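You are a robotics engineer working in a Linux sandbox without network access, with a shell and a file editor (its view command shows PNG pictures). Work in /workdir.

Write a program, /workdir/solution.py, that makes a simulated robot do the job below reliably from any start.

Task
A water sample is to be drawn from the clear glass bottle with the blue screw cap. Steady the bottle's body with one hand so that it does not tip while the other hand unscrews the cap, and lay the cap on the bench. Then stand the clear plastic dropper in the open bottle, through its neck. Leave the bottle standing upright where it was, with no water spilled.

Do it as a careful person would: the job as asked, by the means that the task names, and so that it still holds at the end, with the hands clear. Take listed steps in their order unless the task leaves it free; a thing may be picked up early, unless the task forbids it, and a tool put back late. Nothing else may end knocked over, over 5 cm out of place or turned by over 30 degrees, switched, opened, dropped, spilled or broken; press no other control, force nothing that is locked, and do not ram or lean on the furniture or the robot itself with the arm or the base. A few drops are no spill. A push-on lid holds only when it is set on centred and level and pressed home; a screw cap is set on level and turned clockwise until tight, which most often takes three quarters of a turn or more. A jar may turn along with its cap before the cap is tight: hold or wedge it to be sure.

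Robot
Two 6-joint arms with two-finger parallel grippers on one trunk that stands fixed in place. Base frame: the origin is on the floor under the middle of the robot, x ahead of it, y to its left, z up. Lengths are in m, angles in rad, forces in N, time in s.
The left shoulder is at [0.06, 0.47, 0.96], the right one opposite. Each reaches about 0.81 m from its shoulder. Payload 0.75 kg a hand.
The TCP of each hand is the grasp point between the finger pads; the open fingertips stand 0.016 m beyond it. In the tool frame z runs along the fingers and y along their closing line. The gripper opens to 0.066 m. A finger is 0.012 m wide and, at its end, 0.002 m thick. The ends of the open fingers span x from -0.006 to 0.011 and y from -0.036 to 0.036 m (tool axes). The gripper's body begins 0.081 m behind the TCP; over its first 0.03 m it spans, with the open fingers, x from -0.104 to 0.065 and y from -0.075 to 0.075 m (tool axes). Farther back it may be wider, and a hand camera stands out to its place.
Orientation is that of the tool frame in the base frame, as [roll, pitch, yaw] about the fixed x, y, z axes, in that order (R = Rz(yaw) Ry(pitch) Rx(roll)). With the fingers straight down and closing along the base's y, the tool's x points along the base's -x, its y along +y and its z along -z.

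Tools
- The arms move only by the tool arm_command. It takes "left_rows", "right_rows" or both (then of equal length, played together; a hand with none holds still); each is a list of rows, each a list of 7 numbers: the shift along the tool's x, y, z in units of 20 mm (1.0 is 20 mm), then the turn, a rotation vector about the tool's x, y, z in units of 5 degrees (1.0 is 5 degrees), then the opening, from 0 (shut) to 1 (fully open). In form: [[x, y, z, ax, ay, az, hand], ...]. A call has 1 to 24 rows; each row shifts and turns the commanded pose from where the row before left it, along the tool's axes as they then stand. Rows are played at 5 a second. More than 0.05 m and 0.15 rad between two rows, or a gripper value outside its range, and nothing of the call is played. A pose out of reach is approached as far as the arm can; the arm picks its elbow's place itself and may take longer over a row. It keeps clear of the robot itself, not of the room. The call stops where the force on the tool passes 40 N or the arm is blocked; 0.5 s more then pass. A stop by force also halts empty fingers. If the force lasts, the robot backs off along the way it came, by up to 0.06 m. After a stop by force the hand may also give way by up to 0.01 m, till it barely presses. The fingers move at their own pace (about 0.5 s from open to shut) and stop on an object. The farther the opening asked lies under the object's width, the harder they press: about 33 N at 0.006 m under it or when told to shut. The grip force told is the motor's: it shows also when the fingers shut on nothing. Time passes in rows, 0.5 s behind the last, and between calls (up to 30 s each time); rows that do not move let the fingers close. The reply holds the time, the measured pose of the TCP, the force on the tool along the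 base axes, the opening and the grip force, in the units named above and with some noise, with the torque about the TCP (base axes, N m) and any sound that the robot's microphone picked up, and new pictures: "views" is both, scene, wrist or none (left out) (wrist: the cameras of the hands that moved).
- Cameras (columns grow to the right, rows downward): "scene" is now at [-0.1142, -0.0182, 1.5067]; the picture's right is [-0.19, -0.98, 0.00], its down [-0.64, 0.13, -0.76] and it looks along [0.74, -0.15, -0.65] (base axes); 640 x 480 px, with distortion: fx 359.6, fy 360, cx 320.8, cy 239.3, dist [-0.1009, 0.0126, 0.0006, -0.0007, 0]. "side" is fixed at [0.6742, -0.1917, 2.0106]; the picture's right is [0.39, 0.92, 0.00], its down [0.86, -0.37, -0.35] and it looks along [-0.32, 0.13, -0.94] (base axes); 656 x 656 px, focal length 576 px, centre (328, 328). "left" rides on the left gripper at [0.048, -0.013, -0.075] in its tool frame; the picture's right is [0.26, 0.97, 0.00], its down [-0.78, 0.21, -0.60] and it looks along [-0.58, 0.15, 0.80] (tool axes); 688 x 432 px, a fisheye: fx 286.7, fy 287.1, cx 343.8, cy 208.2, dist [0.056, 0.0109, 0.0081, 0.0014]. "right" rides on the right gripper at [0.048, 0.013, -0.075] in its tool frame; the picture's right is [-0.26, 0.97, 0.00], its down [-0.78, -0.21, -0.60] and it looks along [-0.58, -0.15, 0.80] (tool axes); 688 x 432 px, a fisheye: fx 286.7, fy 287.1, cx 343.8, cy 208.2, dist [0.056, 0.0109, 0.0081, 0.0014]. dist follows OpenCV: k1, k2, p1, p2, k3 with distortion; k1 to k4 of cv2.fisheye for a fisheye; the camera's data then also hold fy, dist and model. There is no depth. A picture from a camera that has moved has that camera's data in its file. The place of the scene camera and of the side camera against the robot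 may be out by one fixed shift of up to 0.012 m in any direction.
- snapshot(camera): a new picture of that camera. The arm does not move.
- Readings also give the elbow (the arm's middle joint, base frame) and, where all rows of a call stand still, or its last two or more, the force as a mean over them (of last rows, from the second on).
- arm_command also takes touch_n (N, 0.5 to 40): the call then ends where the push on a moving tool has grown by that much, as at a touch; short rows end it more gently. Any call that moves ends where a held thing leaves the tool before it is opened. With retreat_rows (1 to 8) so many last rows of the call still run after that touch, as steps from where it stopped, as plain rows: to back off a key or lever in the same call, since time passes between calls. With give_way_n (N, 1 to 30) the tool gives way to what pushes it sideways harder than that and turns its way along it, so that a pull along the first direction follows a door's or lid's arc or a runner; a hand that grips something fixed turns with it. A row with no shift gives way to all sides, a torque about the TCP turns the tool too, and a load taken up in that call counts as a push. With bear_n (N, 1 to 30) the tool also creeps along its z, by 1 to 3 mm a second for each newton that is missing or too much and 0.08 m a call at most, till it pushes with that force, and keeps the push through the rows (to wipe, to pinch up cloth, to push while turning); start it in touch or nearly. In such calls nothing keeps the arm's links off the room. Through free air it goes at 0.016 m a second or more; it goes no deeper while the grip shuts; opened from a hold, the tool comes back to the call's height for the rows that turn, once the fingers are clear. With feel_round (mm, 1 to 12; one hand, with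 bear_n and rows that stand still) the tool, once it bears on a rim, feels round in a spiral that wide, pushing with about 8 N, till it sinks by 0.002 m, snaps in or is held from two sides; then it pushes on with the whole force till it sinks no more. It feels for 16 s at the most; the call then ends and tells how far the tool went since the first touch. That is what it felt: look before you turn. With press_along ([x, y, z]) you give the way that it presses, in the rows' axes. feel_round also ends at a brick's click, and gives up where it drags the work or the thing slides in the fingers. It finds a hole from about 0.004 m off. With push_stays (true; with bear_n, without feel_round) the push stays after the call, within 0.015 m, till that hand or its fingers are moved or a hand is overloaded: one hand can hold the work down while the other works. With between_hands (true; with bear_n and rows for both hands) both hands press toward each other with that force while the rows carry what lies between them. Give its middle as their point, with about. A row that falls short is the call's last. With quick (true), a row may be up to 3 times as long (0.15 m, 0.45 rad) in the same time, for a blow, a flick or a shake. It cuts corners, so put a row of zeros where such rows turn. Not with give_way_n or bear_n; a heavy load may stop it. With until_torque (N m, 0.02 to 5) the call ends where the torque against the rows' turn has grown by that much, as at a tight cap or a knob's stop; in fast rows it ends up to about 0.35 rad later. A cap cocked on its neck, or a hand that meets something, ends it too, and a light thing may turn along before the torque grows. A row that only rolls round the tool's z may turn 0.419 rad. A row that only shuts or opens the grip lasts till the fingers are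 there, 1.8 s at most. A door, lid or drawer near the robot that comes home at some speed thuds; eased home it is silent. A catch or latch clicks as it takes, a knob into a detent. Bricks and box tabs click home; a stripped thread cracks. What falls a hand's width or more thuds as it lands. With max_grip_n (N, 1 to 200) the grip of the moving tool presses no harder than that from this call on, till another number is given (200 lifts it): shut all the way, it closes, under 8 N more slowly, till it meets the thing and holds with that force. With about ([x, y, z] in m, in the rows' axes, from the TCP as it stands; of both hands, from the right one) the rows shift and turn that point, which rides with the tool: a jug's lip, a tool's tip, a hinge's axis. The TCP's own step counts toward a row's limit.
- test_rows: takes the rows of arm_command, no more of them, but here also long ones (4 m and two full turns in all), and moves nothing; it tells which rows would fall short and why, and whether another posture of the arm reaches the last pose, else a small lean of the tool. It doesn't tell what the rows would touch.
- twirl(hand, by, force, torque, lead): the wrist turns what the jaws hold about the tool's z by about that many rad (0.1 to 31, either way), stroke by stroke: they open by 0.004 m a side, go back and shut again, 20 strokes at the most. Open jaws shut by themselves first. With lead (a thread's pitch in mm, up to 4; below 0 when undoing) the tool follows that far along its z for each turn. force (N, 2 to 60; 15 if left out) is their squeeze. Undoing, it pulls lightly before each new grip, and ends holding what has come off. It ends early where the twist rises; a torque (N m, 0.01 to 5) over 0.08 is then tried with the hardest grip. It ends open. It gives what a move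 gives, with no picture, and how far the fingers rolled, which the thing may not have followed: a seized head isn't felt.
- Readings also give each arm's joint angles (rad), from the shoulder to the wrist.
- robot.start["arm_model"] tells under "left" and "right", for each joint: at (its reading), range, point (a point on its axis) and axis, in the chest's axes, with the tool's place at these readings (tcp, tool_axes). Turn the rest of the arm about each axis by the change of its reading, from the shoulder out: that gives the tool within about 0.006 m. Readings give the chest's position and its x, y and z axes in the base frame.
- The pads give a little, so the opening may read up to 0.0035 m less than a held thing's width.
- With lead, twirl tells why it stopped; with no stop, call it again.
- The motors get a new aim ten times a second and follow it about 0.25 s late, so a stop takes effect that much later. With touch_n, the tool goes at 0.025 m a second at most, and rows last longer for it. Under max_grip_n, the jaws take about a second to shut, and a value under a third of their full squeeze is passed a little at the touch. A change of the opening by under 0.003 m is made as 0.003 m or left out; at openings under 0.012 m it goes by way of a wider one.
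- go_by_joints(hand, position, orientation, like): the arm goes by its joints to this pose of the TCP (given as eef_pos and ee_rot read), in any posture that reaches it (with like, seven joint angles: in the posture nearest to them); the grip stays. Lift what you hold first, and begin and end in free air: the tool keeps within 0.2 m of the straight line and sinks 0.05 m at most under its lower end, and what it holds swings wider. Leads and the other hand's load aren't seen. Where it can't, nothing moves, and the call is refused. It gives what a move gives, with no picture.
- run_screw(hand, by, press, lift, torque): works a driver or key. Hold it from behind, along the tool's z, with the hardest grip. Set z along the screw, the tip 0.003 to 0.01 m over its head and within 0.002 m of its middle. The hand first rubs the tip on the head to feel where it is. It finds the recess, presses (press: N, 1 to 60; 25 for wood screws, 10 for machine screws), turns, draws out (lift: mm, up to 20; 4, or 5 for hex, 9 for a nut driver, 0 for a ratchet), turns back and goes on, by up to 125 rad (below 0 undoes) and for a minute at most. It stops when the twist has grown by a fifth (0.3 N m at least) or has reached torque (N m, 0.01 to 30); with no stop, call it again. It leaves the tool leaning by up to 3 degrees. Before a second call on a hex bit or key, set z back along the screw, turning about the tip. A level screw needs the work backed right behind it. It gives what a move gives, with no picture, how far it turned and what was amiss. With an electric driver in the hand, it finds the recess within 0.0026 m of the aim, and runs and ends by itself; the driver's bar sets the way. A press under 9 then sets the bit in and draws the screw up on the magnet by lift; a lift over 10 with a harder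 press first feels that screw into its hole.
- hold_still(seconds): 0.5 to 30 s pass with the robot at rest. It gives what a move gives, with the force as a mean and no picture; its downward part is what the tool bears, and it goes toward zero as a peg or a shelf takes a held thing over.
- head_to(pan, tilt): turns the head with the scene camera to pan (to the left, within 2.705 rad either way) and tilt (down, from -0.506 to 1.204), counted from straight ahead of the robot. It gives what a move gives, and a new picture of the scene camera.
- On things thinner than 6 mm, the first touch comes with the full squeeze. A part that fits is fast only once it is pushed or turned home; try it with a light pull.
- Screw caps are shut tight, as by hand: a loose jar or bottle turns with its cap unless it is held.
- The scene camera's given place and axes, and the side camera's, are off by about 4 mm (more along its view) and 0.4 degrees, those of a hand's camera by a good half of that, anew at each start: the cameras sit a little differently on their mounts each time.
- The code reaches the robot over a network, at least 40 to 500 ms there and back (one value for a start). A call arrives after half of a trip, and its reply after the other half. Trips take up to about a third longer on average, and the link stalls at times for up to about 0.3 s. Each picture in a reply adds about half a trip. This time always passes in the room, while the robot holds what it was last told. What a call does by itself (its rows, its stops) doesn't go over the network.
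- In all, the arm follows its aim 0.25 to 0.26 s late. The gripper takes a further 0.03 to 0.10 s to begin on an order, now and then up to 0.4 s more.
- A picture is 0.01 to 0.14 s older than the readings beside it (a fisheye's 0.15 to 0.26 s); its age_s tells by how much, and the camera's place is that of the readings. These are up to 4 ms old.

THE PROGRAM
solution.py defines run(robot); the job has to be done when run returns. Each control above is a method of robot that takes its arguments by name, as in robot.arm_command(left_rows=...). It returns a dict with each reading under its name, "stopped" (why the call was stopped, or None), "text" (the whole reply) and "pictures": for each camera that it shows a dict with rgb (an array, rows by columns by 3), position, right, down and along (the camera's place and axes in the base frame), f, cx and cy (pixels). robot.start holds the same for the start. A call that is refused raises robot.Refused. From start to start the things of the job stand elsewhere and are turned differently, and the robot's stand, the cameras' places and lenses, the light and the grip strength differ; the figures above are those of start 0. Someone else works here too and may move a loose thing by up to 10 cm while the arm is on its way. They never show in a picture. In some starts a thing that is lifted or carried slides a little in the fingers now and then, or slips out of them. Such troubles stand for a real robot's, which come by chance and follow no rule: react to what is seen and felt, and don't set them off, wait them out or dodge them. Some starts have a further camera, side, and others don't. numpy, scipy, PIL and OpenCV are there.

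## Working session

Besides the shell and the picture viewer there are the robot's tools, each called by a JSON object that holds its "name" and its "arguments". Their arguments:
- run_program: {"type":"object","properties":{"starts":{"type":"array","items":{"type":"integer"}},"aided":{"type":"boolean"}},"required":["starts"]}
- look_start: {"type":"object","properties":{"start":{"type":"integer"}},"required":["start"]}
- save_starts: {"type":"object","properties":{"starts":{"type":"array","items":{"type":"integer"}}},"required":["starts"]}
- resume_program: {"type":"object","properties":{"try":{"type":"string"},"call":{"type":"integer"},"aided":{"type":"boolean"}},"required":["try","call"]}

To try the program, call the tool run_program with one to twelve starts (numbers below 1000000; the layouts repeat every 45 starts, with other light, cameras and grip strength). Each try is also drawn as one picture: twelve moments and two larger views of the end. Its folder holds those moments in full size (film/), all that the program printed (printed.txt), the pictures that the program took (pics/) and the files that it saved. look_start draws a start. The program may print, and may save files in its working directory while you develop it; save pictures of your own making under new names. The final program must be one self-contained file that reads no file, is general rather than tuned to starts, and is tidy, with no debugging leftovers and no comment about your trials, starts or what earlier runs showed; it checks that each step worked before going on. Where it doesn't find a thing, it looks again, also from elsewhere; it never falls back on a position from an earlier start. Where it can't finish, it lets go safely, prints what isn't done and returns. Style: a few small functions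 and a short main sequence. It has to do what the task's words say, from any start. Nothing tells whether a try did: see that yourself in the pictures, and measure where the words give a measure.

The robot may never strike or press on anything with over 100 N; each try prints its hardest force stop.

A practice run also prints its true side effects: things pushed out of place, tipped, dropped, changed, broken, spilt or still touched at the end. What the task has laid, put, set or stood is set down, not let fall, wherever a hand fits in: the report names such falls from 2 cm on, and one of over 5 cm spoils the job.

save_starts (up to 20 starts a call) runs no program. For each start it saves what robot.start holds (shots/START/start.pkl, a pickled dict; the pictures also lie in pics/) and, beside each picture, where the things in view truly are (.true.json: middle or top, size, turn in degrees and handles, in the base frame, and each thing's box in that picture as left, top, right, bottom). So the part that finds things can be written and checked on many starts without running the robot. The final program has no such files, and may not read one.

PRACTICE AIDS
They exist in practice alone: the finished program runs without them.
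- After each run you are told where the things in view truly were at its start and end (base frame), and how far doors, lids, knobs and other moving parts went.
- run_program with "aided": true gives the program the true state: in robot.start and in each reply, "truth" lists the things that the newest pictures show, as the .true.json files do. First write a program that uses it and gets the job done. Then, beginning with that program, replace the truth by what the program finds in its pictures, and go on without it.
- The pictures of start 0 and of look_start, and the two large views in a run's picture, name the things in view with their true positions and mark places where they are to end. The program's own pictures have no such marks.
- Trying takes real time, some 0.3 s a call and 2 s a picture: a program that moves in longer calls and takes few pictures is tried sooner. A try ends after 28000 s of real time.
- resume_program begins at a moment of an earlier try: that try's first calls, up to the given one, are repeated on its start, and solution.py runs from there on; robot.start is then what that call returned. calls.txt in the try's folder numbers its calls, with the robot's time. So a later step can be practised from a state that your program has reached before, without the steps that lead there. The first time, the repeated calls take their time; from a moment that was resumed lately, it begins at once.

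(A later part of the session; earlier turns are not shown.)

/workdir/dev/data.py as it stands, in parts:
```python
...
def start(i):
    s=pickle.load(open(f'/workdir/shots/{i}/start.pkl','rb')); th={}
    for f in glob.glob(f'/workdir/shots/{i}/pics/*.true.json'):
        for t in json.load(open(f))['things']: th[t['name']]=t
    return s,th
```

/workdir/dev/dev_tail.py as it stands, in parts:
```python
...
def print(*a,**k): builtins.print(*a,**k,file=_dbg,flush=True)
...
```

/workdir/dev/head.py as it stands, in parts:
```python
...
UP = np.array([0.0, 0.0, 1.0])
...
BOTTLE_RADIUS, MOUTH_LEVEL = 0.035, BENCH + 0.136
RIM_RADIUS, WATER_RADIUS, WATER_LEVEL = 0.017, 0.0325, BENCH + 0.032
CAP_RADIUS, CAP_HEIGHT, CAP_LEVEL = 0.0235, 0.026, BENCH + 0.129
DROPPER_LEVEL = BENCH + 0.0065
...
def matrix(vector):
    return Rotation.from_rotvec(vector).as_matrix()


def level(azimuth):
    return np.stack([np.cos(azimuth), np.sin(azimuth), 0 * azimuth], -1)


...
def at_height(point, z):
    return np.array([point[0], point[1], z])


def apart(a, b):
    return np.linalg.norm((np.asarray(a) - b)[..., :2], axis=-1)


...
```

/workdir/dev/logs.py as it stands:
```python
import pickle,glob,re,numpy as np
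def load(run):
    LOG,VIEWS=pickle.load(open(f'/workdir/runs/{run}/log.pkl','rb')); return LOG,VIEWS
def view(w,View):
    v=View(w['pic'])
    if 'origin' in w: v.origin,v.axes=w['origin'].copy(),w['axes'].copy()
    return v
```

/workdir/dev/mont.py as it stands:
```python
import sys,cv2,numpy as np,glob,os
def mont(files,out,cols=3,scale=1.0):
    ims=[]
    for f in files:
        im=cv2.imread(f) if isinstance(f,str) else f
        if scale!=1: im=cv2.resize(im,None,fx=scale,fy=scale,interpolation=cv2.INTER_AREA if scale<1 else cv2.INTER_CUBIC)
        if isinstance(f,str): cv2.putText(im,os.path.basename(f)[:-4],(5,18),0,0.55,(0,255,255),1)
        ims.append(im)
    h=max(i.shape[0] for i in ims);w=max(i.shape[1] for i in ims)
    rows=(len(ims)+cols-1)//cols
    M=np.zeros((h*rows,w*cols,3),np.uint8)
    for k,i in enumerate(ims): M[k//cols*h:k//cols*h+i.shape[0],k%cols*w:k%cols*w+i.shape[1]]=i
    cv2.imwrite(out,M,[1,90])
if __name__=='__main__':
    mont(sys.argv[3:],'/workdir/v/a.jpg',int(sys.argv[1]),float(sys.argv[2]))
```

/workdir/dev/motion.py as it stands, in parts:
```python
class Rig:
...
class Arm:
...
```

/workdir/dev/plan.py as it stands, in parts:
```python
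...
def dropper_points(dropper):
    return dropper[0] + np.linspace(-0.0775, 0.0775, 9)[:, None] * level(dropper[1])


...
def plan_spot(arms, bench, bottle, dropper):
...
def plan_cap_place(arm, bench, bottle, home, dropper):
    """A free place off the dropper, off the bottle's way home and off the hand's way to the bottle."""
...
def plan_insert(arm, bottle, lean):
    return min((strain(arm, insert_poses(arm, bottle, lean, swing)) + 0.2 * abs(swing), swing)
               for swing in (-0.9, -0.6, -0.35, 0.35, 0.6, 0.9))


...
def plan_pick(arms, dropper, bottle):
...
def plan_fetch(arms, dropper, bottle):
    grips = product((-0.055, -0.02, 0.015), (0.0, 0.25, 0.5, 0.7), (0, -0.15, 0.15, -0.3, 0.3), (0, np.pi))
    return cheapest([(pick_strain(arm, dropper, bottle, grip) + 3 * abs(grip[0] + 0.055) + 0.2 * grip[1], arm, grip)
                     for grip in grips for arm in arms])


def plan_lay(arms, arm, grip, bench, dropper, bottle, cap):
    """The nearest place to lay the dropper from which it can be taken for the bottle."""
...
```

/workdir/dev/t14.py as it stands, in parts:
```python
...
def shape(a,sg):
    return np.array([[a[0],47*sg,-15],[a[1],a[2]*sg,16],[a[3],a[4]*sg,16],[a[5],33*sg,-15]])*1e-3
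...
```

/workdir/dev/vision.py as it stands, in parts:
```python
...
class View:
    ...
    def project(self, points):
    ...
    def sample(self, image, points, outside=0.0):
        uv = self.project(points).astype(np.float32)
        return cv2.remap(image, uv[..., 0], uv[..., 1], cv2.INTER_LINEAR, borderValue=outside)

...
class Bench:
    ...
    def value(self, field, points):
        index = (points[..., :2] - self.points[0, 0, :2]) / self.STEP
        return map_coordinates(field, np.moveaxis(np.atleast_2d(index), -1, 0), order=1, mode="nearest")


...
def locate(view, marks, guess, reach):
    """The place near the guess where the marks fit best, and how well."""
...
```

View /workdir/runs/020_start63/film.png

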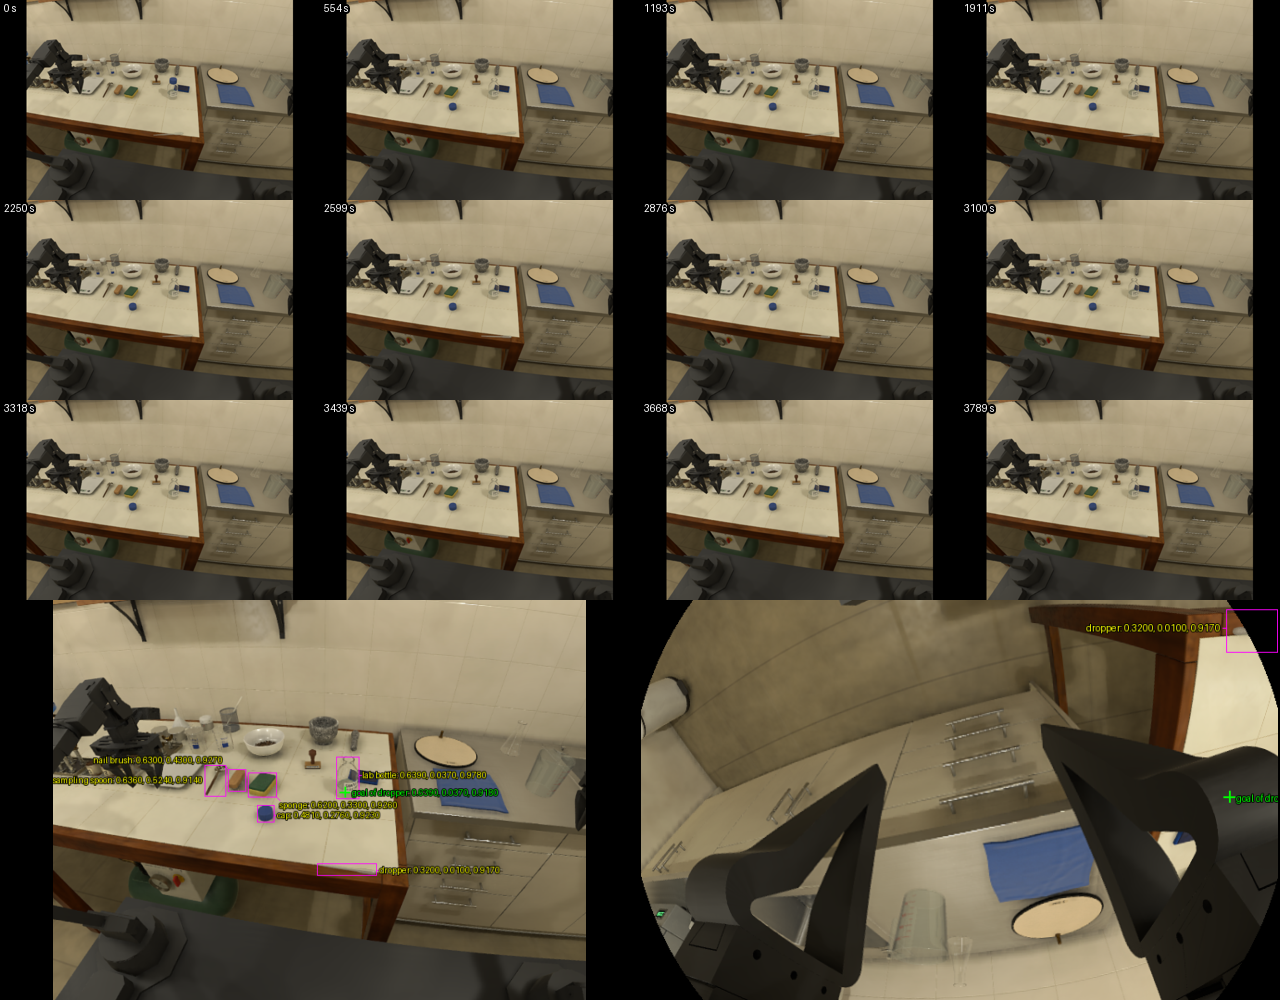

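```bash
cd /workdir/dev; grep -n "PLAN" ../runs/015_start18/dbg.txt; sed -n 186,198p ../runs/020_start63/dbg.txt; cat data.py; cat > t66.py <<'E'
import time
exec(''.join(open(f).read() for f in 'head.py vision.py motion.py plan.py'.split()))
from data import *
from logs import *
class Rb: pass
np.set_printoptions(precision=2,suppress=True,linewidth=200)
s,th=start(18); rb=Rb(); rb.start=s; rig=Rig(rb); arms=[Arm(rig,'left'),Arm(rig,'right')]
LOG,V=load('020_start63'); v=View([w for w in V if w['cam']=='scene'][0]['pic']); B=at_height(locate(v,capped_marks,np.array([0.5,0,CAP_LEVEL]),[0.26,0.38])[0],CAP_LEVEL); b=Bench(v,B); print(B)
for arm in arms: print([round(plan_insert(arm,B,l)[0],2) for l in (0,.17,.35,.52,.7)])
for x in np.arange(0.58,0.29,-0.04):
    print('%.2f'%x,end=' ')
    for y in np.arange(0.3,-0.11,-0.05):
        cs=[plan_pick(arms,(np.array([x,y,DROPPER_LEVEL]),h),B)[0] if b.value(b.room,dropper_points((np.array([x,y,DROPPER_LEVEL]),h))).min()>0.025 else 9.9 for h in np.radians(np.arange(0,360,20))]
        print('%.2f@%3d'%(min(9.9,min(cs)),np.argmin(cs)*20),end='  ')
    print()
E
python3 t66.py
```

```text
4:PLAN spot [0.39  0.13  1.039] left right
147:PLAN cap [0.47 0.27 0.91]
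216:PLAN fetch 0.004042675685192743 right (-0.055, 0.0, 0, 0)
234:PLAN lay (array([0.376, 0.034, 0.916]), np.float64(1.3627825445142725))
251:PLAN fetch 0.060383300623495756 right (-0.055, 0.25, 0, 0)
269:PLAN lay (array([0.408, 0.066, 0.916]), np.float64(0.5613568165555767))
[174]      ~~ lab bottle [0.61, 0.05, 0.997] -> [0.637, 0.037, 0.996] -53.0 1
[174] l mv [0.626 0.036 1.055] err [ 0.7 -0.1 -1.4] [-0.  -0.3  0.2] w 0.0358 F [-21  16  -5] b [  9 -23  -4  15 -10 -15] t 301.1
   TOUCH True -1.2
CARRIED [0.631 0.033 1.039] lab bottle [0.638, 0.038, 0.978] yaw -53.0 tilt 1;
[187]   l grip 0.066 -> 0.0659
[188] l mv [0.583 0.068 1.044] err [ 0.8  0.1 10.5] [-0.7 -1.2 -0. ] w 0.0659 F [ 18 -13  -2] b [  7 -15   2   8  -1 -12] t 316.8
[189] l mv [0.533 0.106 1.131] err [-0.3  2.1  1.4] [ 0.4 -0.1  0.5] w 0.0659 F [-16  13 -11] b [  7 -11   3 -11  -8   3] t 319.3
[190] l travel [0.291 0.466 1.163]  w 0.0659 F [12  0 10] b [-11   6   2  11   3 -12] t 323.5
      dq [ 18. -17.   1. -22. -11.  15.]
   locate 0.31 [0.657 0.04  1.041]
   locate 0.31 [0.658 0.04  1.04 ]
   dropper score 0.77
[193]   dropper (array([0.326, 0.038, 0.916]), 102) dropper [0.315, 0.034, 0.917] yaw 101.0 tilt 0;
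import json,glob,pickle,numpy as np
def start(i):
    s=pickle.load(open(f'/workdir/shots/{i}/start.pkl','rb')); th={}
    for f in glob.glob(f'/workdir/shots/{i}/pics/*.true.json'):
        for t in json.load(open(f))['things']: th[t['name']]=t
    return s,th
[0.66 0.05 1.04]
[np.float64(1.54), inf, inf, inf, inf]
[inf, inf, inf, inf, inf]
0.58 9.90@  0  1.63@  0  1.82@340  2.46@  0  9.90@  0  9.90@  0  9.90@  0  9.90@ 60  9.90@ 20  
0.54 1.63@260  1.63@  0  1.63@  0  1.63@320  2.30@  0  9.90@  0  9.90@  0  9.90@ 60  9.90@ 20  
0.50 1.63@ 40  1.63@  0  1.63@  0  1.63@  0  1.63@300  2.37@280  9.90@  0  9.90@ 60  9.90@ 20  
0.46 1.63@  0  1.63@  0  1.63@  0  1.63@  0  1.63@  0  1.65@320  2.71@280  9.90@ 60  9.90@ 20  
0.42 1.63@ 40  1.63@ 40  1.63@ 40  1.63@ 40  1.63@ 40  1.63@260  1.94@280  9.90@  0  9.90@  0  
0.38 1.63@ 80  1.63@ 80  1.63@ 80  1.63@ 80  1.63@260  1.63@260  1.63@280  9.90@  0  9.90@  0  
0.34 9.90@  0  9.90@  0  9.90@  0  9.90@  0  9.90@  0  9.90@  0  9.90@  0  9.90@  0  9.90@  0  
0.30 9.90@  0  9.90@  0  9.90@  0  9.90@  0  9.90@  0  9.90@  0  9.90@  0  9.90@  0  9.90@  0  
```

```bash
cd /workdir/dev; cat > t67.py <<'E'
exec(''.join(open(f).read() for f in 'head.py vision.py motion.py plan.py'.split()))
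from data import *
class Rb: pass
np.set_printoptions(precision=2,suppress=True,linewidth=200)
s,th=start(18); rb=Rb(); rb.start=s; rig=Rig(rb); arms=[Arm(rig,'left'),Arm(rig,'right')]
a=arms[0]
for d in np.arange(0.6,0.77,0.01):
    B=at_height(a.shoulder+d*level(np.array(-0.6)),CAP_LEVEL); out=[]
    for tw in (0,0.07,-0.07):
        a.twist=matrix(tw*level(np.array(-0.6+np.pi/2))); out.append([plan_insert(a,B,l)[0] for l in (0,.17,.35)])
    print('%.2f'%d,np.array(out).ravel())
a.twist=np.eye(3)
ds=[]
for i in range(45):
    s,th=start(i); B=at_height(th['lab bottle']['centre'],CAP_LEVEL); ds.append((round(float(min(apart(B,a.shoulder) for a in arms)),3),i))
print(sorted(ds)[::-1])
E
python3 t67.py; grep -h "twist" ../runs/020_start63/dbg.txt | tail -3
```

```text
0.60 [0.24 0.19 0.14 0.25 0.2  0.15 0.23 0.17 0.14]
0.61 [0.24 0.18 0.14 0.25 0.19 0.15 0.22 0.17 0.14]
0.62 [0.23 0.18 0.14 0.25 0.19 0.15 0.22 0.17 0.14]
0.63 [0.23 0.18 0.14 0.24 0.19 0.14 0.22 0.17 0.13]
0.64 [0.23 0.17 0.2  0.24 0.19 0.21 0.21 0.17 0.2 ]
0.65 [0.22 0.17 0.45 0.24 0.18 0.45 0.21 0.16 0.45]
0.66 [0.22 0.17 0.74 0.23 0.18 0.75 0.21 0.16 0.74]
0.67 [0.22 0.16 1.11 0.23 0.17 1.11 0.2  0.16 1.1 ]
0.68 [0.21 0.39  inf 0.22 0.4   inf 0.2  0.38  inf]
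0.69 [0.21 0.68  inf 0.22 0.69  inf 0.19 0.68  inf]
0.70 [0.35 1.04  inf 0.36 1.05  inf 0.34 1.03  inf]
0.71 [0.63 1.57  inf 0.65 1.57  inf 0.62 1.56  inf]
0.72 [0.98  inf  inf 0.99  inf  inf 0.97  inf  inf]
0.73 [1.47  inf  inf 1.48  inf  inf 1.46  inf  inf]
0.74 [inf inf inf inf inf inf inf inf inf]
0.75 [inf inf inf inf inf inf inf inf inf]
0.76 [inf inf inf inf inf inf inf inf inf]
0.77 [inf inf inf inf inf inf inf inf inf]
[(0.716, 18), (0.66, 32), (0.657, 38), (0.645, 16), (0.644, 41), (0.643, 31), (0.643, 26), (0.638, 43), (0.638, 39), (0.637, 36), (0.636, 11), (0.635, 5), (0.633, 30), (0.632, 42), (0.629, 13), (0.628, 28), (0.626, 22), (0.625, 21), (0.621, 44), (0.621, 9), (0.621, 1), (0.619, 0), (0.618, 2), (0.614, 6), (0.613, 20), (0.608, 8), (0.607, 37), (0.604, 24), (0.6, 34), (0.596, 35), (0.592, 19), (0.59, 40), (0.59, 27), (0.582, 17), (0.582, 10), (0.576, 7), (0.567, 23), (0.556, 25), (0.555, 15), (0.552, 3), (0.551, 33), (0.55, 4), (0.511, 14), (0.495, 12), (0.457, 29)]
[88]   bottle [0.399 0.142 1.039] mount [0.029 2.836 2.083] shift 3.5 twist [-1.8  2.9 -0. ] lab bottle [0.409, 0.151, 0.978] yaw -61.0 tilt 0;
[131]   bottle [0.402 0.147 1.039] mount [0.029 2.836 2.083] shift 0.5 twist [-1.3  2.5  0.3] lab bottle [0.408, 0.152, 0.978] yaw -61.0 tilt 0;
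[149]   bottle [0.402 0.148 1.039] mount [0.272 2.484 2.165] shift 1.0 twist [-1.1  2.3  0.4] lab bottle [0.407, 0.153, 0.978] yaw -59.0 tilt 0;
```

```bash
cd /workdir/dev; cat > t68.py <<'E'
import time,sys
exec(''.join(open(f).read() for f in 'head.py vision.py motion.py plan.py'.split()))
from data import *
class Rb: pass
np.set_printoptions(precision=3,suppress=True,linewidth=200)
part=int(sys.argv[1]); rng=np.random.default_rng(part); stat={}
for i in range(part,45,2):
    s,th=start(i); rb=Rb(); rb.start=s; rig=Rig(rb); arms=[Arm(rig,'left'),Arm(rig,'right')]
    v=View(s['pictures']['scene']); d=th['dropper']; B0=at_height(locate(v,capped_marks,np.array([0.5,0,CAP_LEVEL]),[0.26,0.38])[0],CAP_LEVEL); b=Bench(v,B0)
    D0=(at_height(d['centre'],DROPPER_LEVEL),np.radians(d['yaw']))
    spot,K,H,T=plan_spot(arms,b,B0,D0); cap=plan_cap_place(T,b,B0 if K is H else spot,B0,D0)
    B=B0 if min(apart(B0,a.shoulder) for a in arms)<0.69 else B0+0.1*(spot-B0)/apart(spot,B0)
    for k in range(6):
        while True:
            D=(D0[0]+rng.uniform(0.03,0.1)*level(np.array(rng.uniform(0,6.28))),D0[1]+rng.normal()*0.15) if k<4 else (at_height(B,DROPPER_LEVEL)+rng.uniform(0.05,0.2)*level(np.array(rng.uniform(0,6.28))),rng.uniform(0,6.28))
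            P=dropper_points(D)
            if apart(P,B).min()>0.045 and apart(P,cap).min()>0.035 and b.value(b.room,P[2:7]).min()>0.003: break
        t=time.time(); log=[]; res='FAIL'; DD=D
        for patience in np.arange(1,4,0.4):
            c,a,g=plan_pick(arms,DD,B); log.append('%.1f'%c)
            if c<=patience: res='ok%d'%sum('f' in x for x in log); break
            if log.count('none')>=1: continue
            cf,a,g=plan_fetch(arms,DD,B); log.append('f%.1f'%cf)
            D2=plan_lay(arms,a,g,b,DD,B,cap) if np.isfinite(cf) else None
            if D2 is None: log.append('none')
            else: DD=D2
        key=('moved' if k<4 else 'fallen',res); stat[key]=stat.get(key,0)+1
        if res not in('ok0','ok1') or any(x[0]=='f' and float(x[1:])>1 for x in log): print(i,k,'B',B[:2],'D',D[0][:2],round(np.degrees(D[1])%360),'gap %.3f'%apart(P,B).min(),res,log,'t %.0f'%(time.time()-t),flush=True)
print(stat)
E
export OMP_NUM_THREADS=1; (timeout 560 python3 t68.py 0 > t68_0.txt 2>&1 &  timeout 560 python3 t68.py 1 > t68_1.txt 2>&1; wait); cat t68_?.txt
```

```text
0 3 B [ 0.575 -0.102] D [ 0.496 -0.102] 115 gap 0.072 ok1 ['4.2', 'f1.5', '0.2'] t 0
0 4 B [ 0.575 -0.102] D [ 0.75  -0.064] 263 gap 0.168 FAIL ['inf', 'finf', 'none', 'inf', 'inf', 'inf', 'inf', 'inf', 'inf', 'inf'] t 0
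0 5 B [ 0.575 -0.102] D [ 0.625 -0.159] 195 gap 0.069 FAIL ['inf', 'f5.2', 'none', 'inf', 'inf', 'inf', 'inf', 'inf', 'inf', 'inf'] t 1
4 0 B [0.484 0.113] D [ 0.464 -0.027] 187 gap 0.137 ok2 ['inf', 'f0.2', '0.3'] t 2
4 2 B [0.484 0.113] D [0.377 0.075] 182 gap 0.046 ok2 ['5.8', 'f0.2', '2.7', 'f0.1', '0.3'] t 1
4 3 B [0.484 0.113] D [ 0.433 -0.017] 183 gap 0.127 ok2 ['inf', 'f0.2', '0.2'] t 2
4 4 B [0.484 0.113] D [0.546 0.053] 21 gap 0.078 ok1 ['3.4', 'f2.7', '0.4'] t 1
4 5 B [0.484 0.113] D [0.543 0.194] 162 gap 0.096 ok2 ['inf', 'f1.0', '0.2'] t 0
6 5 B [ 0.515 -0.038] D [ 0.626 -0.071] 180 gap 0.047 FAIL ['inf', 'f5.5', 'none', 'inf', 'inf', 'inf', 'inf', 'inf', 'inf', 'inf'] t 1
10 1 B [ 0.452 -0.033] D [ 0.443 -0.155] 212 gap 0.099 ok2 ['inf', 'f0.2', '0.3'] t 0
10 2 B [ 0.452 -0.033] D [ 0.38  -0.248] 215 gap 0.170 ok2 ['inf', 'f0.0', '0.2'] t 0
10 3 B [ 0.452 -0.033] D [ 0.431 -0.157] 227 gap 0.074 ok2 ['inf', 'f0.2', '0.3'] t 0
10 4 B [ 0.452 -0.033] D [0.56  0.107] 146 gap 0.177 ok2 ['inf', 'f0.1', '0.3'] t 2
14 4 B [ 0.428 -0.116] D [ 0.564 -0.149] 26 gap 0.095 ok4 ['3.1', 'f0.9', '2.2', 'f1.0', '2.2', 'f1.0', '2.2', 'f1.0', '2.2'] t 3
14 5 B [ 0.428 -0.116] D [ 0.528 -0.074] 261 gap 0.092 ok2 ['inf', 'f1.2', '0.3'] t 1
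16 2 B [ 0.578 -0.056] D [0.497 0.15 ] 88 gap 0.154 ok2 ['inf', 'f0.1', '0.2'] t 2
16 4 B [ 0.578 -0.056] D [0.642 0.051] 242 gap 0.047 FAIL ['inf', 'finf', 'none', 'inf', 'inf', 'inf', 'inf', 'inf', 'inf', 'inf'] t 0
16 5 B [ 0.578 -0.056] D [ 0.554 -0.151] 166 gap 0.098 ok2 ['inf', 'f1.7', '0.2'] t 0
18 3 B [0.545 0.07 ] D [0.401 0.071] 116 gap 0.129 ok2 ['inf', 'f0.1', '0.3'] t 0
20 0 B [0.602 0.126] D [0.549 0.032] 28 gap 0.059 ok2 ['inf', 'f0.2', '0.4'] t 1
20 1 B [0.602 0.126] D [ 0.497 -0.096] 30 gap 0.187 ok2 ['inf', 'f0.0', '0.4'] t 1
20 3 B [0.602 0.126] D [ 0.414 -0.03 ] 27 gap 0.170 ok2 ['inf', 'f0.0', '0.2'] t 1
20 4 B [0.602 0.126] D [0.713 0.126] 268 gap 0.111 FAIL ['inf', 'finf', 'none', 'inf', 'inf', 'inf', 'inf', 'inf', 'inf', 'inf'] t 0
20 5 B [0.602 0.126] D [0.716 0.262] 253 gap 0.111 FAIL ['inf', 'finf', 'none', 'inf', 'inf', 'inf', 'inf', 'inf', 'inf', 'inf'] t 0
22 4 B [0.562 0.082] D [ 0.572 -0.012] 205 gap 0.089 ok2 ['inf', 'f0.4', '0.3'] t 1
24 4 B [0.507 0.075] D [0.679 0.071] 126 gap 0.139 ok2 ['inf', 'f2.7', '0.2'] t 1
26 1 B [ 0.62  -0.144] D [0.394 0.078] 156 gap 0.246 ok2 ['inf', 'f0.1', '0.4'] t 1
26 3 B [ 0.62  -0.144] D [0.489 0.047] 158 gap 0.172 ok2 ['inf', 'f0.2', '0.4'] t 1
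26 5 B [ 0.62  -0.144] D [ 0.643 -0.012] 201 gap 0.115 ok2 ['inf', 'f5.1', '0.2'] t 1
28 5 B [ 0.644 -0.225] D [ 0.623 -0.32 ] 324 gap 0.089 ok1 ['3.3', 'f2.2', '0.2'] t 0
30 4 B [ 0.52 -0.01] D [0.63  0.019] 70 gap 0.094 ok2 ['inf', 'f5.1', '0.3'] t 0
32 2 B [ 0.613 -0.068] D [0.447 0.045] 238 gap 0.201 ok2 ['inf', 'f0.3', '0.3'] t 1
32 3 B [ 0.613 -0.068] D [ 0.377 -0.018] 243 gap 0.233 ok2 ['inf', 'f0.1', '0.3'] t 1
32 4 B [ 0.613 -0.068] D [ 0.687 -0.099] 34 gap 0.067 ok2 ['inf', 'f3.9', '0.4'] t 0
32 5 B [ 0.613 -0.068] D [ 0.656 -0.147] 62 gap 0.075 ok2 ['inf', 'f0.2', '0.3'] t 0
34 2 B [ 0.604 -0.162] D [ 0.311 -0.053] 247 gap 0.312 ok2 ['inf', 'f0.1', '0.3'] t 0
34 5 B [ 0.604 -0.162] D [ 0.731 -0.058] 225 gap 0.087 FAIL ['inf', 'finf', 'none', 'inf', 'inf', 'inf', 'inf', 'inf', 'inf', 'inf'] t 0
36 4 B [0.675 0.241] D [0.851 0.296] 71 gap 0.152 FAIL ['inf', 'finf', 'none', 'inf', 'inf', 'inf', 'inf', 'inf', 'inf', 'inf'] t 0
36 5 B [0.675 0.241] D [0.734 0.294] 182 gap 0.051 FAIL ['inf', 'f6.1', 'none', 'inf', 'inf', 'inf', 'inf', 'inf', 'inf', 'inf'] t 1
38 0 B [0.64  0.152] D [0.5   0.095] 204 gap 0.073 ok2 ['inf', 'f0.2', '0.3'] t 0
38 2 B [0.64  0.152] D [ 0.518 -0.066] 220 gap 0.180 ok2 ['inf', 'f0.1', '0.4'] t 1
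38 3 B [0.64  0.152] D [0.473 0.06 ] 199 gap 0.114 ok2 ['inf', 'f0.2', '0.3'] t 0
38 4 B [0.64  0.152] D [0.505 0.129] 128 gap 0.121 ok2 ['inf', 'f0.2', '0.3'] t 1
38 5 B [0.64  0.152] D [0.574 0.023] 201 gap 0.103 ok2 ['inf', 'f0.9', '0.2'] t 2
40 4 B [ 0.56 -0.11] D [ 0.713 -0.023] 315 gap 0.170 FAIL ['inf', 'finf', 'none', 'inf', 'inf', 'inf', 'inf', 'inf', 'inf', 'inf'] t 0
40 5 B [ 0.56 -0.11] D [0.545 0.081] 4 gap 0.191 ok2 ['inf', 'f0.1', '0.3'] t 2
42 0 B [ 0.537 -0.022] D [ 0.406 -0.111] 219 gap 0.081 ok2 ['inf', 'f0.1', '0.3'] t 0
42 1 B [ 0.537 -0.022] D [ 0.47  -0.192] 223 gap 0.117 ok2 ['inf', 'f0.1', '0.3'] t 0
44 0 B [0.591 0.115] D [0.422 0.216] 137 gap 0.122 ok2 ['inf', 'f0.1', '0.3'] t 0
44 3 B [0.591 0.115] D [0.463 0.108] 136 gap 0.094 ok2 ['inf', 'f0.2', '0.3'] t 1
44 5 B [0.591 0.115] D [0.686 0.241] 101 gap 0.121 ok2 ['inf', 'f1.0', '0.3'] t 0
{('moved', 'ok1'): 18, ('moved', 'ok0'): 51, ('fallen', 'FAIL'): 10, ('fallen', 'ok0'): 12, ('moved', 'ok2'): 23, ('fallen', 'ok1'): 9, ('fallen', 'ok2'): 14, ('fallen', 'ok4'): 1}
1 4 B [0.52  0.041] D [ 0.488 -0.151] 195 gap 0.178 ok2 ['inf', 'f0.1', '0.3'] t 1
1 5 B [0.52  0.041] D [0.568 0.118] 349 gap 0.086 ok1 ['3.3', 'f2.0', '0.2'] t 0
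3 5 B [ 0.45  -0.068] D [ 0.541 -0.064] 232 gap 0.070 FAIL ['inf', 'f4.7', 'none', 'inf', 'inf', 'inf', 'inf', 'inf', 'inf', 'inf'] t 1
5 0 B [ 0.601 -0.111] D [0.469 0.027] 119 gap 0.117 ok2 ['inf', 'f0.2', '0.4'] t 1
5 2 B [ 0.601 -0.111] D [0.485 0.175] 128 gap 0.234 ok2 ['inf', 'f0.1', '0.6'] t 9
5 3 B [ 0.601 -0.111] D [0.346 0.139] 123 gap 0.282 ok2 ['inf', 'f0.0', '0.6'] t 8
5 4 B [ 0.601 -0.111] D [ 0.576 -0.158] 331 gap 0.054 ok1 ['1.8', 'f1.4', '0.2'] t 0
5 5 B [ 0.601 -0.111] D [ 0.762 -0.043] 297 gap 0.174 FAIL ['inf', 'finf', 'none', 'inf', 'inf', 'inf', 'inf', 'inf', 'inf', 'inf'] t 0
9 5 B [ 0.61  -0.126] D [ 0.731 -0.148] 103 gap 0.114 FAIL ['inf', 'finf', 'none', 'inf', 'inf', 'inf', 'inf', 'inf', 'inf', 'inf'] t 0
11 4 B [ 0.593 -0.103] D [ 0.621 -0.208] 218 gap 0.100 ok2 ['inf', 'f0.3', '0.3'] t 1
11 5 B [ 0.593 -0.103] D [ 0.573 -0.281] 217 gap 0.138 ok2 ['inf', 'f0.1', '0.4'] t 0
15 5 B [ 0.44  -0.047] D [ 0.547 -0.034] 29 gap 0.047 FAIL ['6.0', 'f4.1', 'none', '6.0', '6.0', '6.0', '6.0', '6.0', '6.0', '6.0'] t 1
17 0 B [ 0.561 -0.137] D [ 0.444 -0.004] 308 gap 0.100 ok2 ['inf', 'f0.1', '0.3'] t 3
17 1 B [ 0.561 -0.137] D [0.446 0.057] 313 gap 0.151 ok2 ['inf', 'f0.0', '0.3'] t 2
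17 2 B [ 0.561 -0.137] D [0.564 0.006] 300 gap 0.087 ok2 ['inf', 'f0.1', '0.4'] t 7
19 4 B [ 0.515 -0.085] D [ 0.665 -0.019] 60 gap 0.111 FAIL ['6.4', 'f4.7', 'none', '6.4', '6.4', '6.4', '6.4', '6.4', '6.4', '6.4'] t 1
19 5 B [ 0.515 -0.085] D [ 0.404 -0.027] 207 gap 0.102 ok2 ['inf', 'f0.2', '0.3'] t 1
21 2 B [ 0.586 -0.121] D [ 0.421 -0.033] 274 gap 0.161 ok2 ['inf', 'f0.1', '0.3'] t 1
21 4 B [ 0.586 -0.121] D [ 0.643 -0.102] 76 gap 0.051 FAIL ['5.9', 'f4.2', 'none', '5.9', '5.9', '5.9', '5.9', '5.9', '5.9', '5.9'] t 1
21 5 B [ 0.586 -0.121] D [ 0.684 -0.084] 230 gap 0.053 FAIL ['inf', 'f7.3', 'none', 'inf', 'inf', 'inf', 'inf', 'inf', 'inf', 'inf'] t 1
23 4 B [0.42  0.022] D [0.345 0.029] 135 gap 0.048 FAIL ['6.2', 'f0.4', 'none', '6.2', '6.2', '6.2', '6.2', '6.2', '6.2', '6.2'] t 1
25 0 B [ 0.491 -0.101] D [0.519 0.101] 189 gap 0.195 ok2 ['inf', 'f0.2', '0.4'] t 6
25 4 B [ 0.491 -0.101] D [ 0.573 -0.021] 348 gap 0.095 ok1 ['5.1', 'f2.4', '0.4'] t 3
27 5 B [0.574 0.161] D [0.589 0.222] 357 gap 0.063 ok1 ['1.8', 'f1.7', '0.2'] t 0
35 5 B [ 0.507 -0.067] D [0.526 0.057] 34 gap 0.092 ok1 ['3.9', 'f1.3', '0.4'] t 0
37 4 B [ 0.504 -0.038] D [ 0.536 -0.093] 186 gap 0.058 ok2 ['inf', 'f5.0', '0.4'] t 1
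39 1 B [0.6   0.124] D [0.507 0.038] 195 gap 0.069 ok2 ['inf', 'f0.4', '0.4'] t 0
39 2 B [0.6   0.124] D [ 0.438 -0.008] 175 gap 0.163 ok2 ['inf', 'f0.2', '0.2'] t 1
39 4 B [0.6   0.124] D [0.606 0.07 ] 342 gap 0.050 ok1 ['3.8', 'f3.2', '0.2'] t 0
39 5 B [0.6   0.124] D [0.643 0.196] 125 gap 0.077 ok2 ['inf', 'f0.6', '0.3'] t 1
41 2 B [ 0.624 -0.113] D [0.399 0.061] 321 gap 0.207 ok2 ['inf', 'f0.0', '0.2'] t 1
41 5 B [ 0.624 -0.113] D [ 0.793 -0.115] 171 gap 0.093 FAIL ['inf', 'finf', 'none', 'inf', 'inf', 'inf', 'inf', 'inf', 'inf', 'inf'] t 0
43 5 B [ 0.58  -0.083] D [ 0.671 -0.108] 130 gap 0.053 FAIL ['inf', 'finf', 'none', 'inf', 'inf', 'inf', 'inf', 'inf', 'inf', 'inf'] t 0
{('moved', 'ok0'): 73, ('fallen', 'ok2'): 6, ('fallen', 'ok1'): 14, ('fallen', 'FAIL'): 10, ('moved', 'ok2'): 11, ('moved', 'ok1'): 4, ('fallen', 'ok0'): 14}
```

```bash
cd /workdir/dev; cat > t69.py <<'E'
import sys,glob
from logs import *
from mont import mont
exec(open('head.py').read()+open('vision.py').read())
np.set_printoptions(precision=1,suppress=True,linewidth=200,sign=' ')
ims=[]
def pale(v,c):
    arc=np.linspace(0,2*np.pi,107,endpoint=False)+np.arctan2(*(c-v.origin)[1::-1])-np.pi
    radii=RIM_RADIUS+np.linspace(-0.003,0.003,13)[:,None,None]
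    m=v.sample(v.colour.mean(2),c+(MOUTH_LEVEL-CAP_LEVEL)*UP+radii*level(arc)).min(0)
    return m
for path in sorted(glob.glob('/workdir/runs/020_*')):
    run=path.split('/')[-1]; LOG,V=load(run)
    for w in V:
        if 'tag' not in w: continue
        v=view(w,View); c,s=locate(v,open_marks,w['bottle'],0.03); m=pale(v,c)
        print(run,w['tag'].ljust(8),'%.2f'%s,(c-w['bottle'])*1e3,''.join('#' if x>0.42 else '.' for x in m),(m>0.42).sum())
        u=v.project(at_height(c,MOUTH_LEVEL)).astype(int); im=np.pad(w['pic']['rgb'][...,::-1],((80,80),(80,80),(0,0)))[u[1]:u[1]+160,u[0]:u[0]+160]
        ims.append(np.ascontiguousarray(im) if im.shape[:2]==(160,160) else np.zeros((160,160,3),np.uint8))
mont(ims,'../v/a.jpg',9,1.2)
E
python3 t69.py
```

```text
020_start55 post     0.57 [ 0.5 -1.   2.5] .................................................##############..............................#...........#. 16
020_start55 post     0.67 [ 3.   1.5  0.5] #..................................................##....................................................## 5
020_start55 lookout  0.65 [-0.5  1.5  0. ] ................................######.######################.###...#................#..................... 33
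020_start64 post     0.78 [ 4.5  0.5  2. ] ...###................................###..............##########......................##.................. 18
020_start64 post     0.82 [ 5.  1.  0.] ..................................###................#..#####.......................##..................... 11
020_start64 lookout  0.67 [ 1.5  4.  -3. ] ####........###.............#..##########################################.##...........########........#### 64
020_start65 post     0.81 [ 2.5  4.   1.5] ............................................#...##############............................................. 15
020_start65 post     0.83 [ 3.5  2.5 -0. ] ............................................#..###############............................................# 17
020_start65 lookout  0.63 [ 7.  5. -3.] ###.....#######....................#######################################.....................###......### 55
020_start66 post     0.61 [ 0.  1.  1.] ..........................................###############.................................................. 15
020_start66 post     0.72 [-2.   0.   3.5] .........................................................................................................## 2
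020_start66 lookout  0.62 [ 2.5  5.5 -1. ] #####......####................###############################..#######.#..###...............######......## 59
020_start67 post     0.62 [ 1.   0.5  0. ] .................................#################............###.......................................... 20
020_start67 post     0.84 [ 0.  0.  1.] ................................################...................................................##...... 18
020_start67 lookout  0.50 [ 4.5 -6.  -2.5] ........######......................##############..###############.............................#........#. 37
020_start68 post     0.78 [ 1. -2.  5.] ....................................###############.....................................................##. 17
020_start68 post     0.83 [ 3.5  0.5  2.5] ..................................................####..................................................... 4
020_start68 lookout  0.61 [ 2.   2.   4.5] #..............................###################..####..#.#########...................................... 34
020_start69 post     0.48 [ 2.5 -3.5  3.5] ....................................................###########.............................##............. 13
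020_start69 post     0.61 [ 4.5 -5.   5. ] ...........................................................................................###.........#### 7
020_start69 lookout  0.48 [ 5.  -2.5  1. ] ####.....######################.##########################################..........#####...............### 76
020_start70 post     0.79 [-0.5 -0.5  2.5] ................................................##############............................................. 14
020_start70 post     0.81 [ 2.5 -0.5  2. ] ............................##..................##############............................................. 16
020_start70 lookout  0.62 [ 11.    1.    3.5] .....................................######....###############..###.....#..............####...............# 30
020_start71 post     0.82 [-1.  -0.5  2. ] .........................................................................................................## 2
020_start71 post     0.83 [ 0.5 -0.5  0.5] #..................................................###.......................................###..........# 8
020_start71 lookout  0.55 [-2.5 -1.5 -3.5] .........########.#............#######........################################...............#####......... 53
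020_start72 post     0.78 [ 1.5  3.   4. ] ...................................##################...................................................... 18
020_start72 post     0.80 [ 3.5  2.5  3. ] ..................................###########################..###.......................................## 32
020_start72 lookout  0.59 [ 3.  4. -3.] ################..............####################################....................................##### 57
020_start73 post     0.71 [ 0.  1.  3.] ....................................###############.......#................................................ 16
020_start73 post     0.80 [ 1.5 -1.   1.5] .....................................##############...........#..........................#................. 16
020_start73 lookout  0.58 [ 6.   1.5 -2.5] ..................................###################.............####..................................... 23
```

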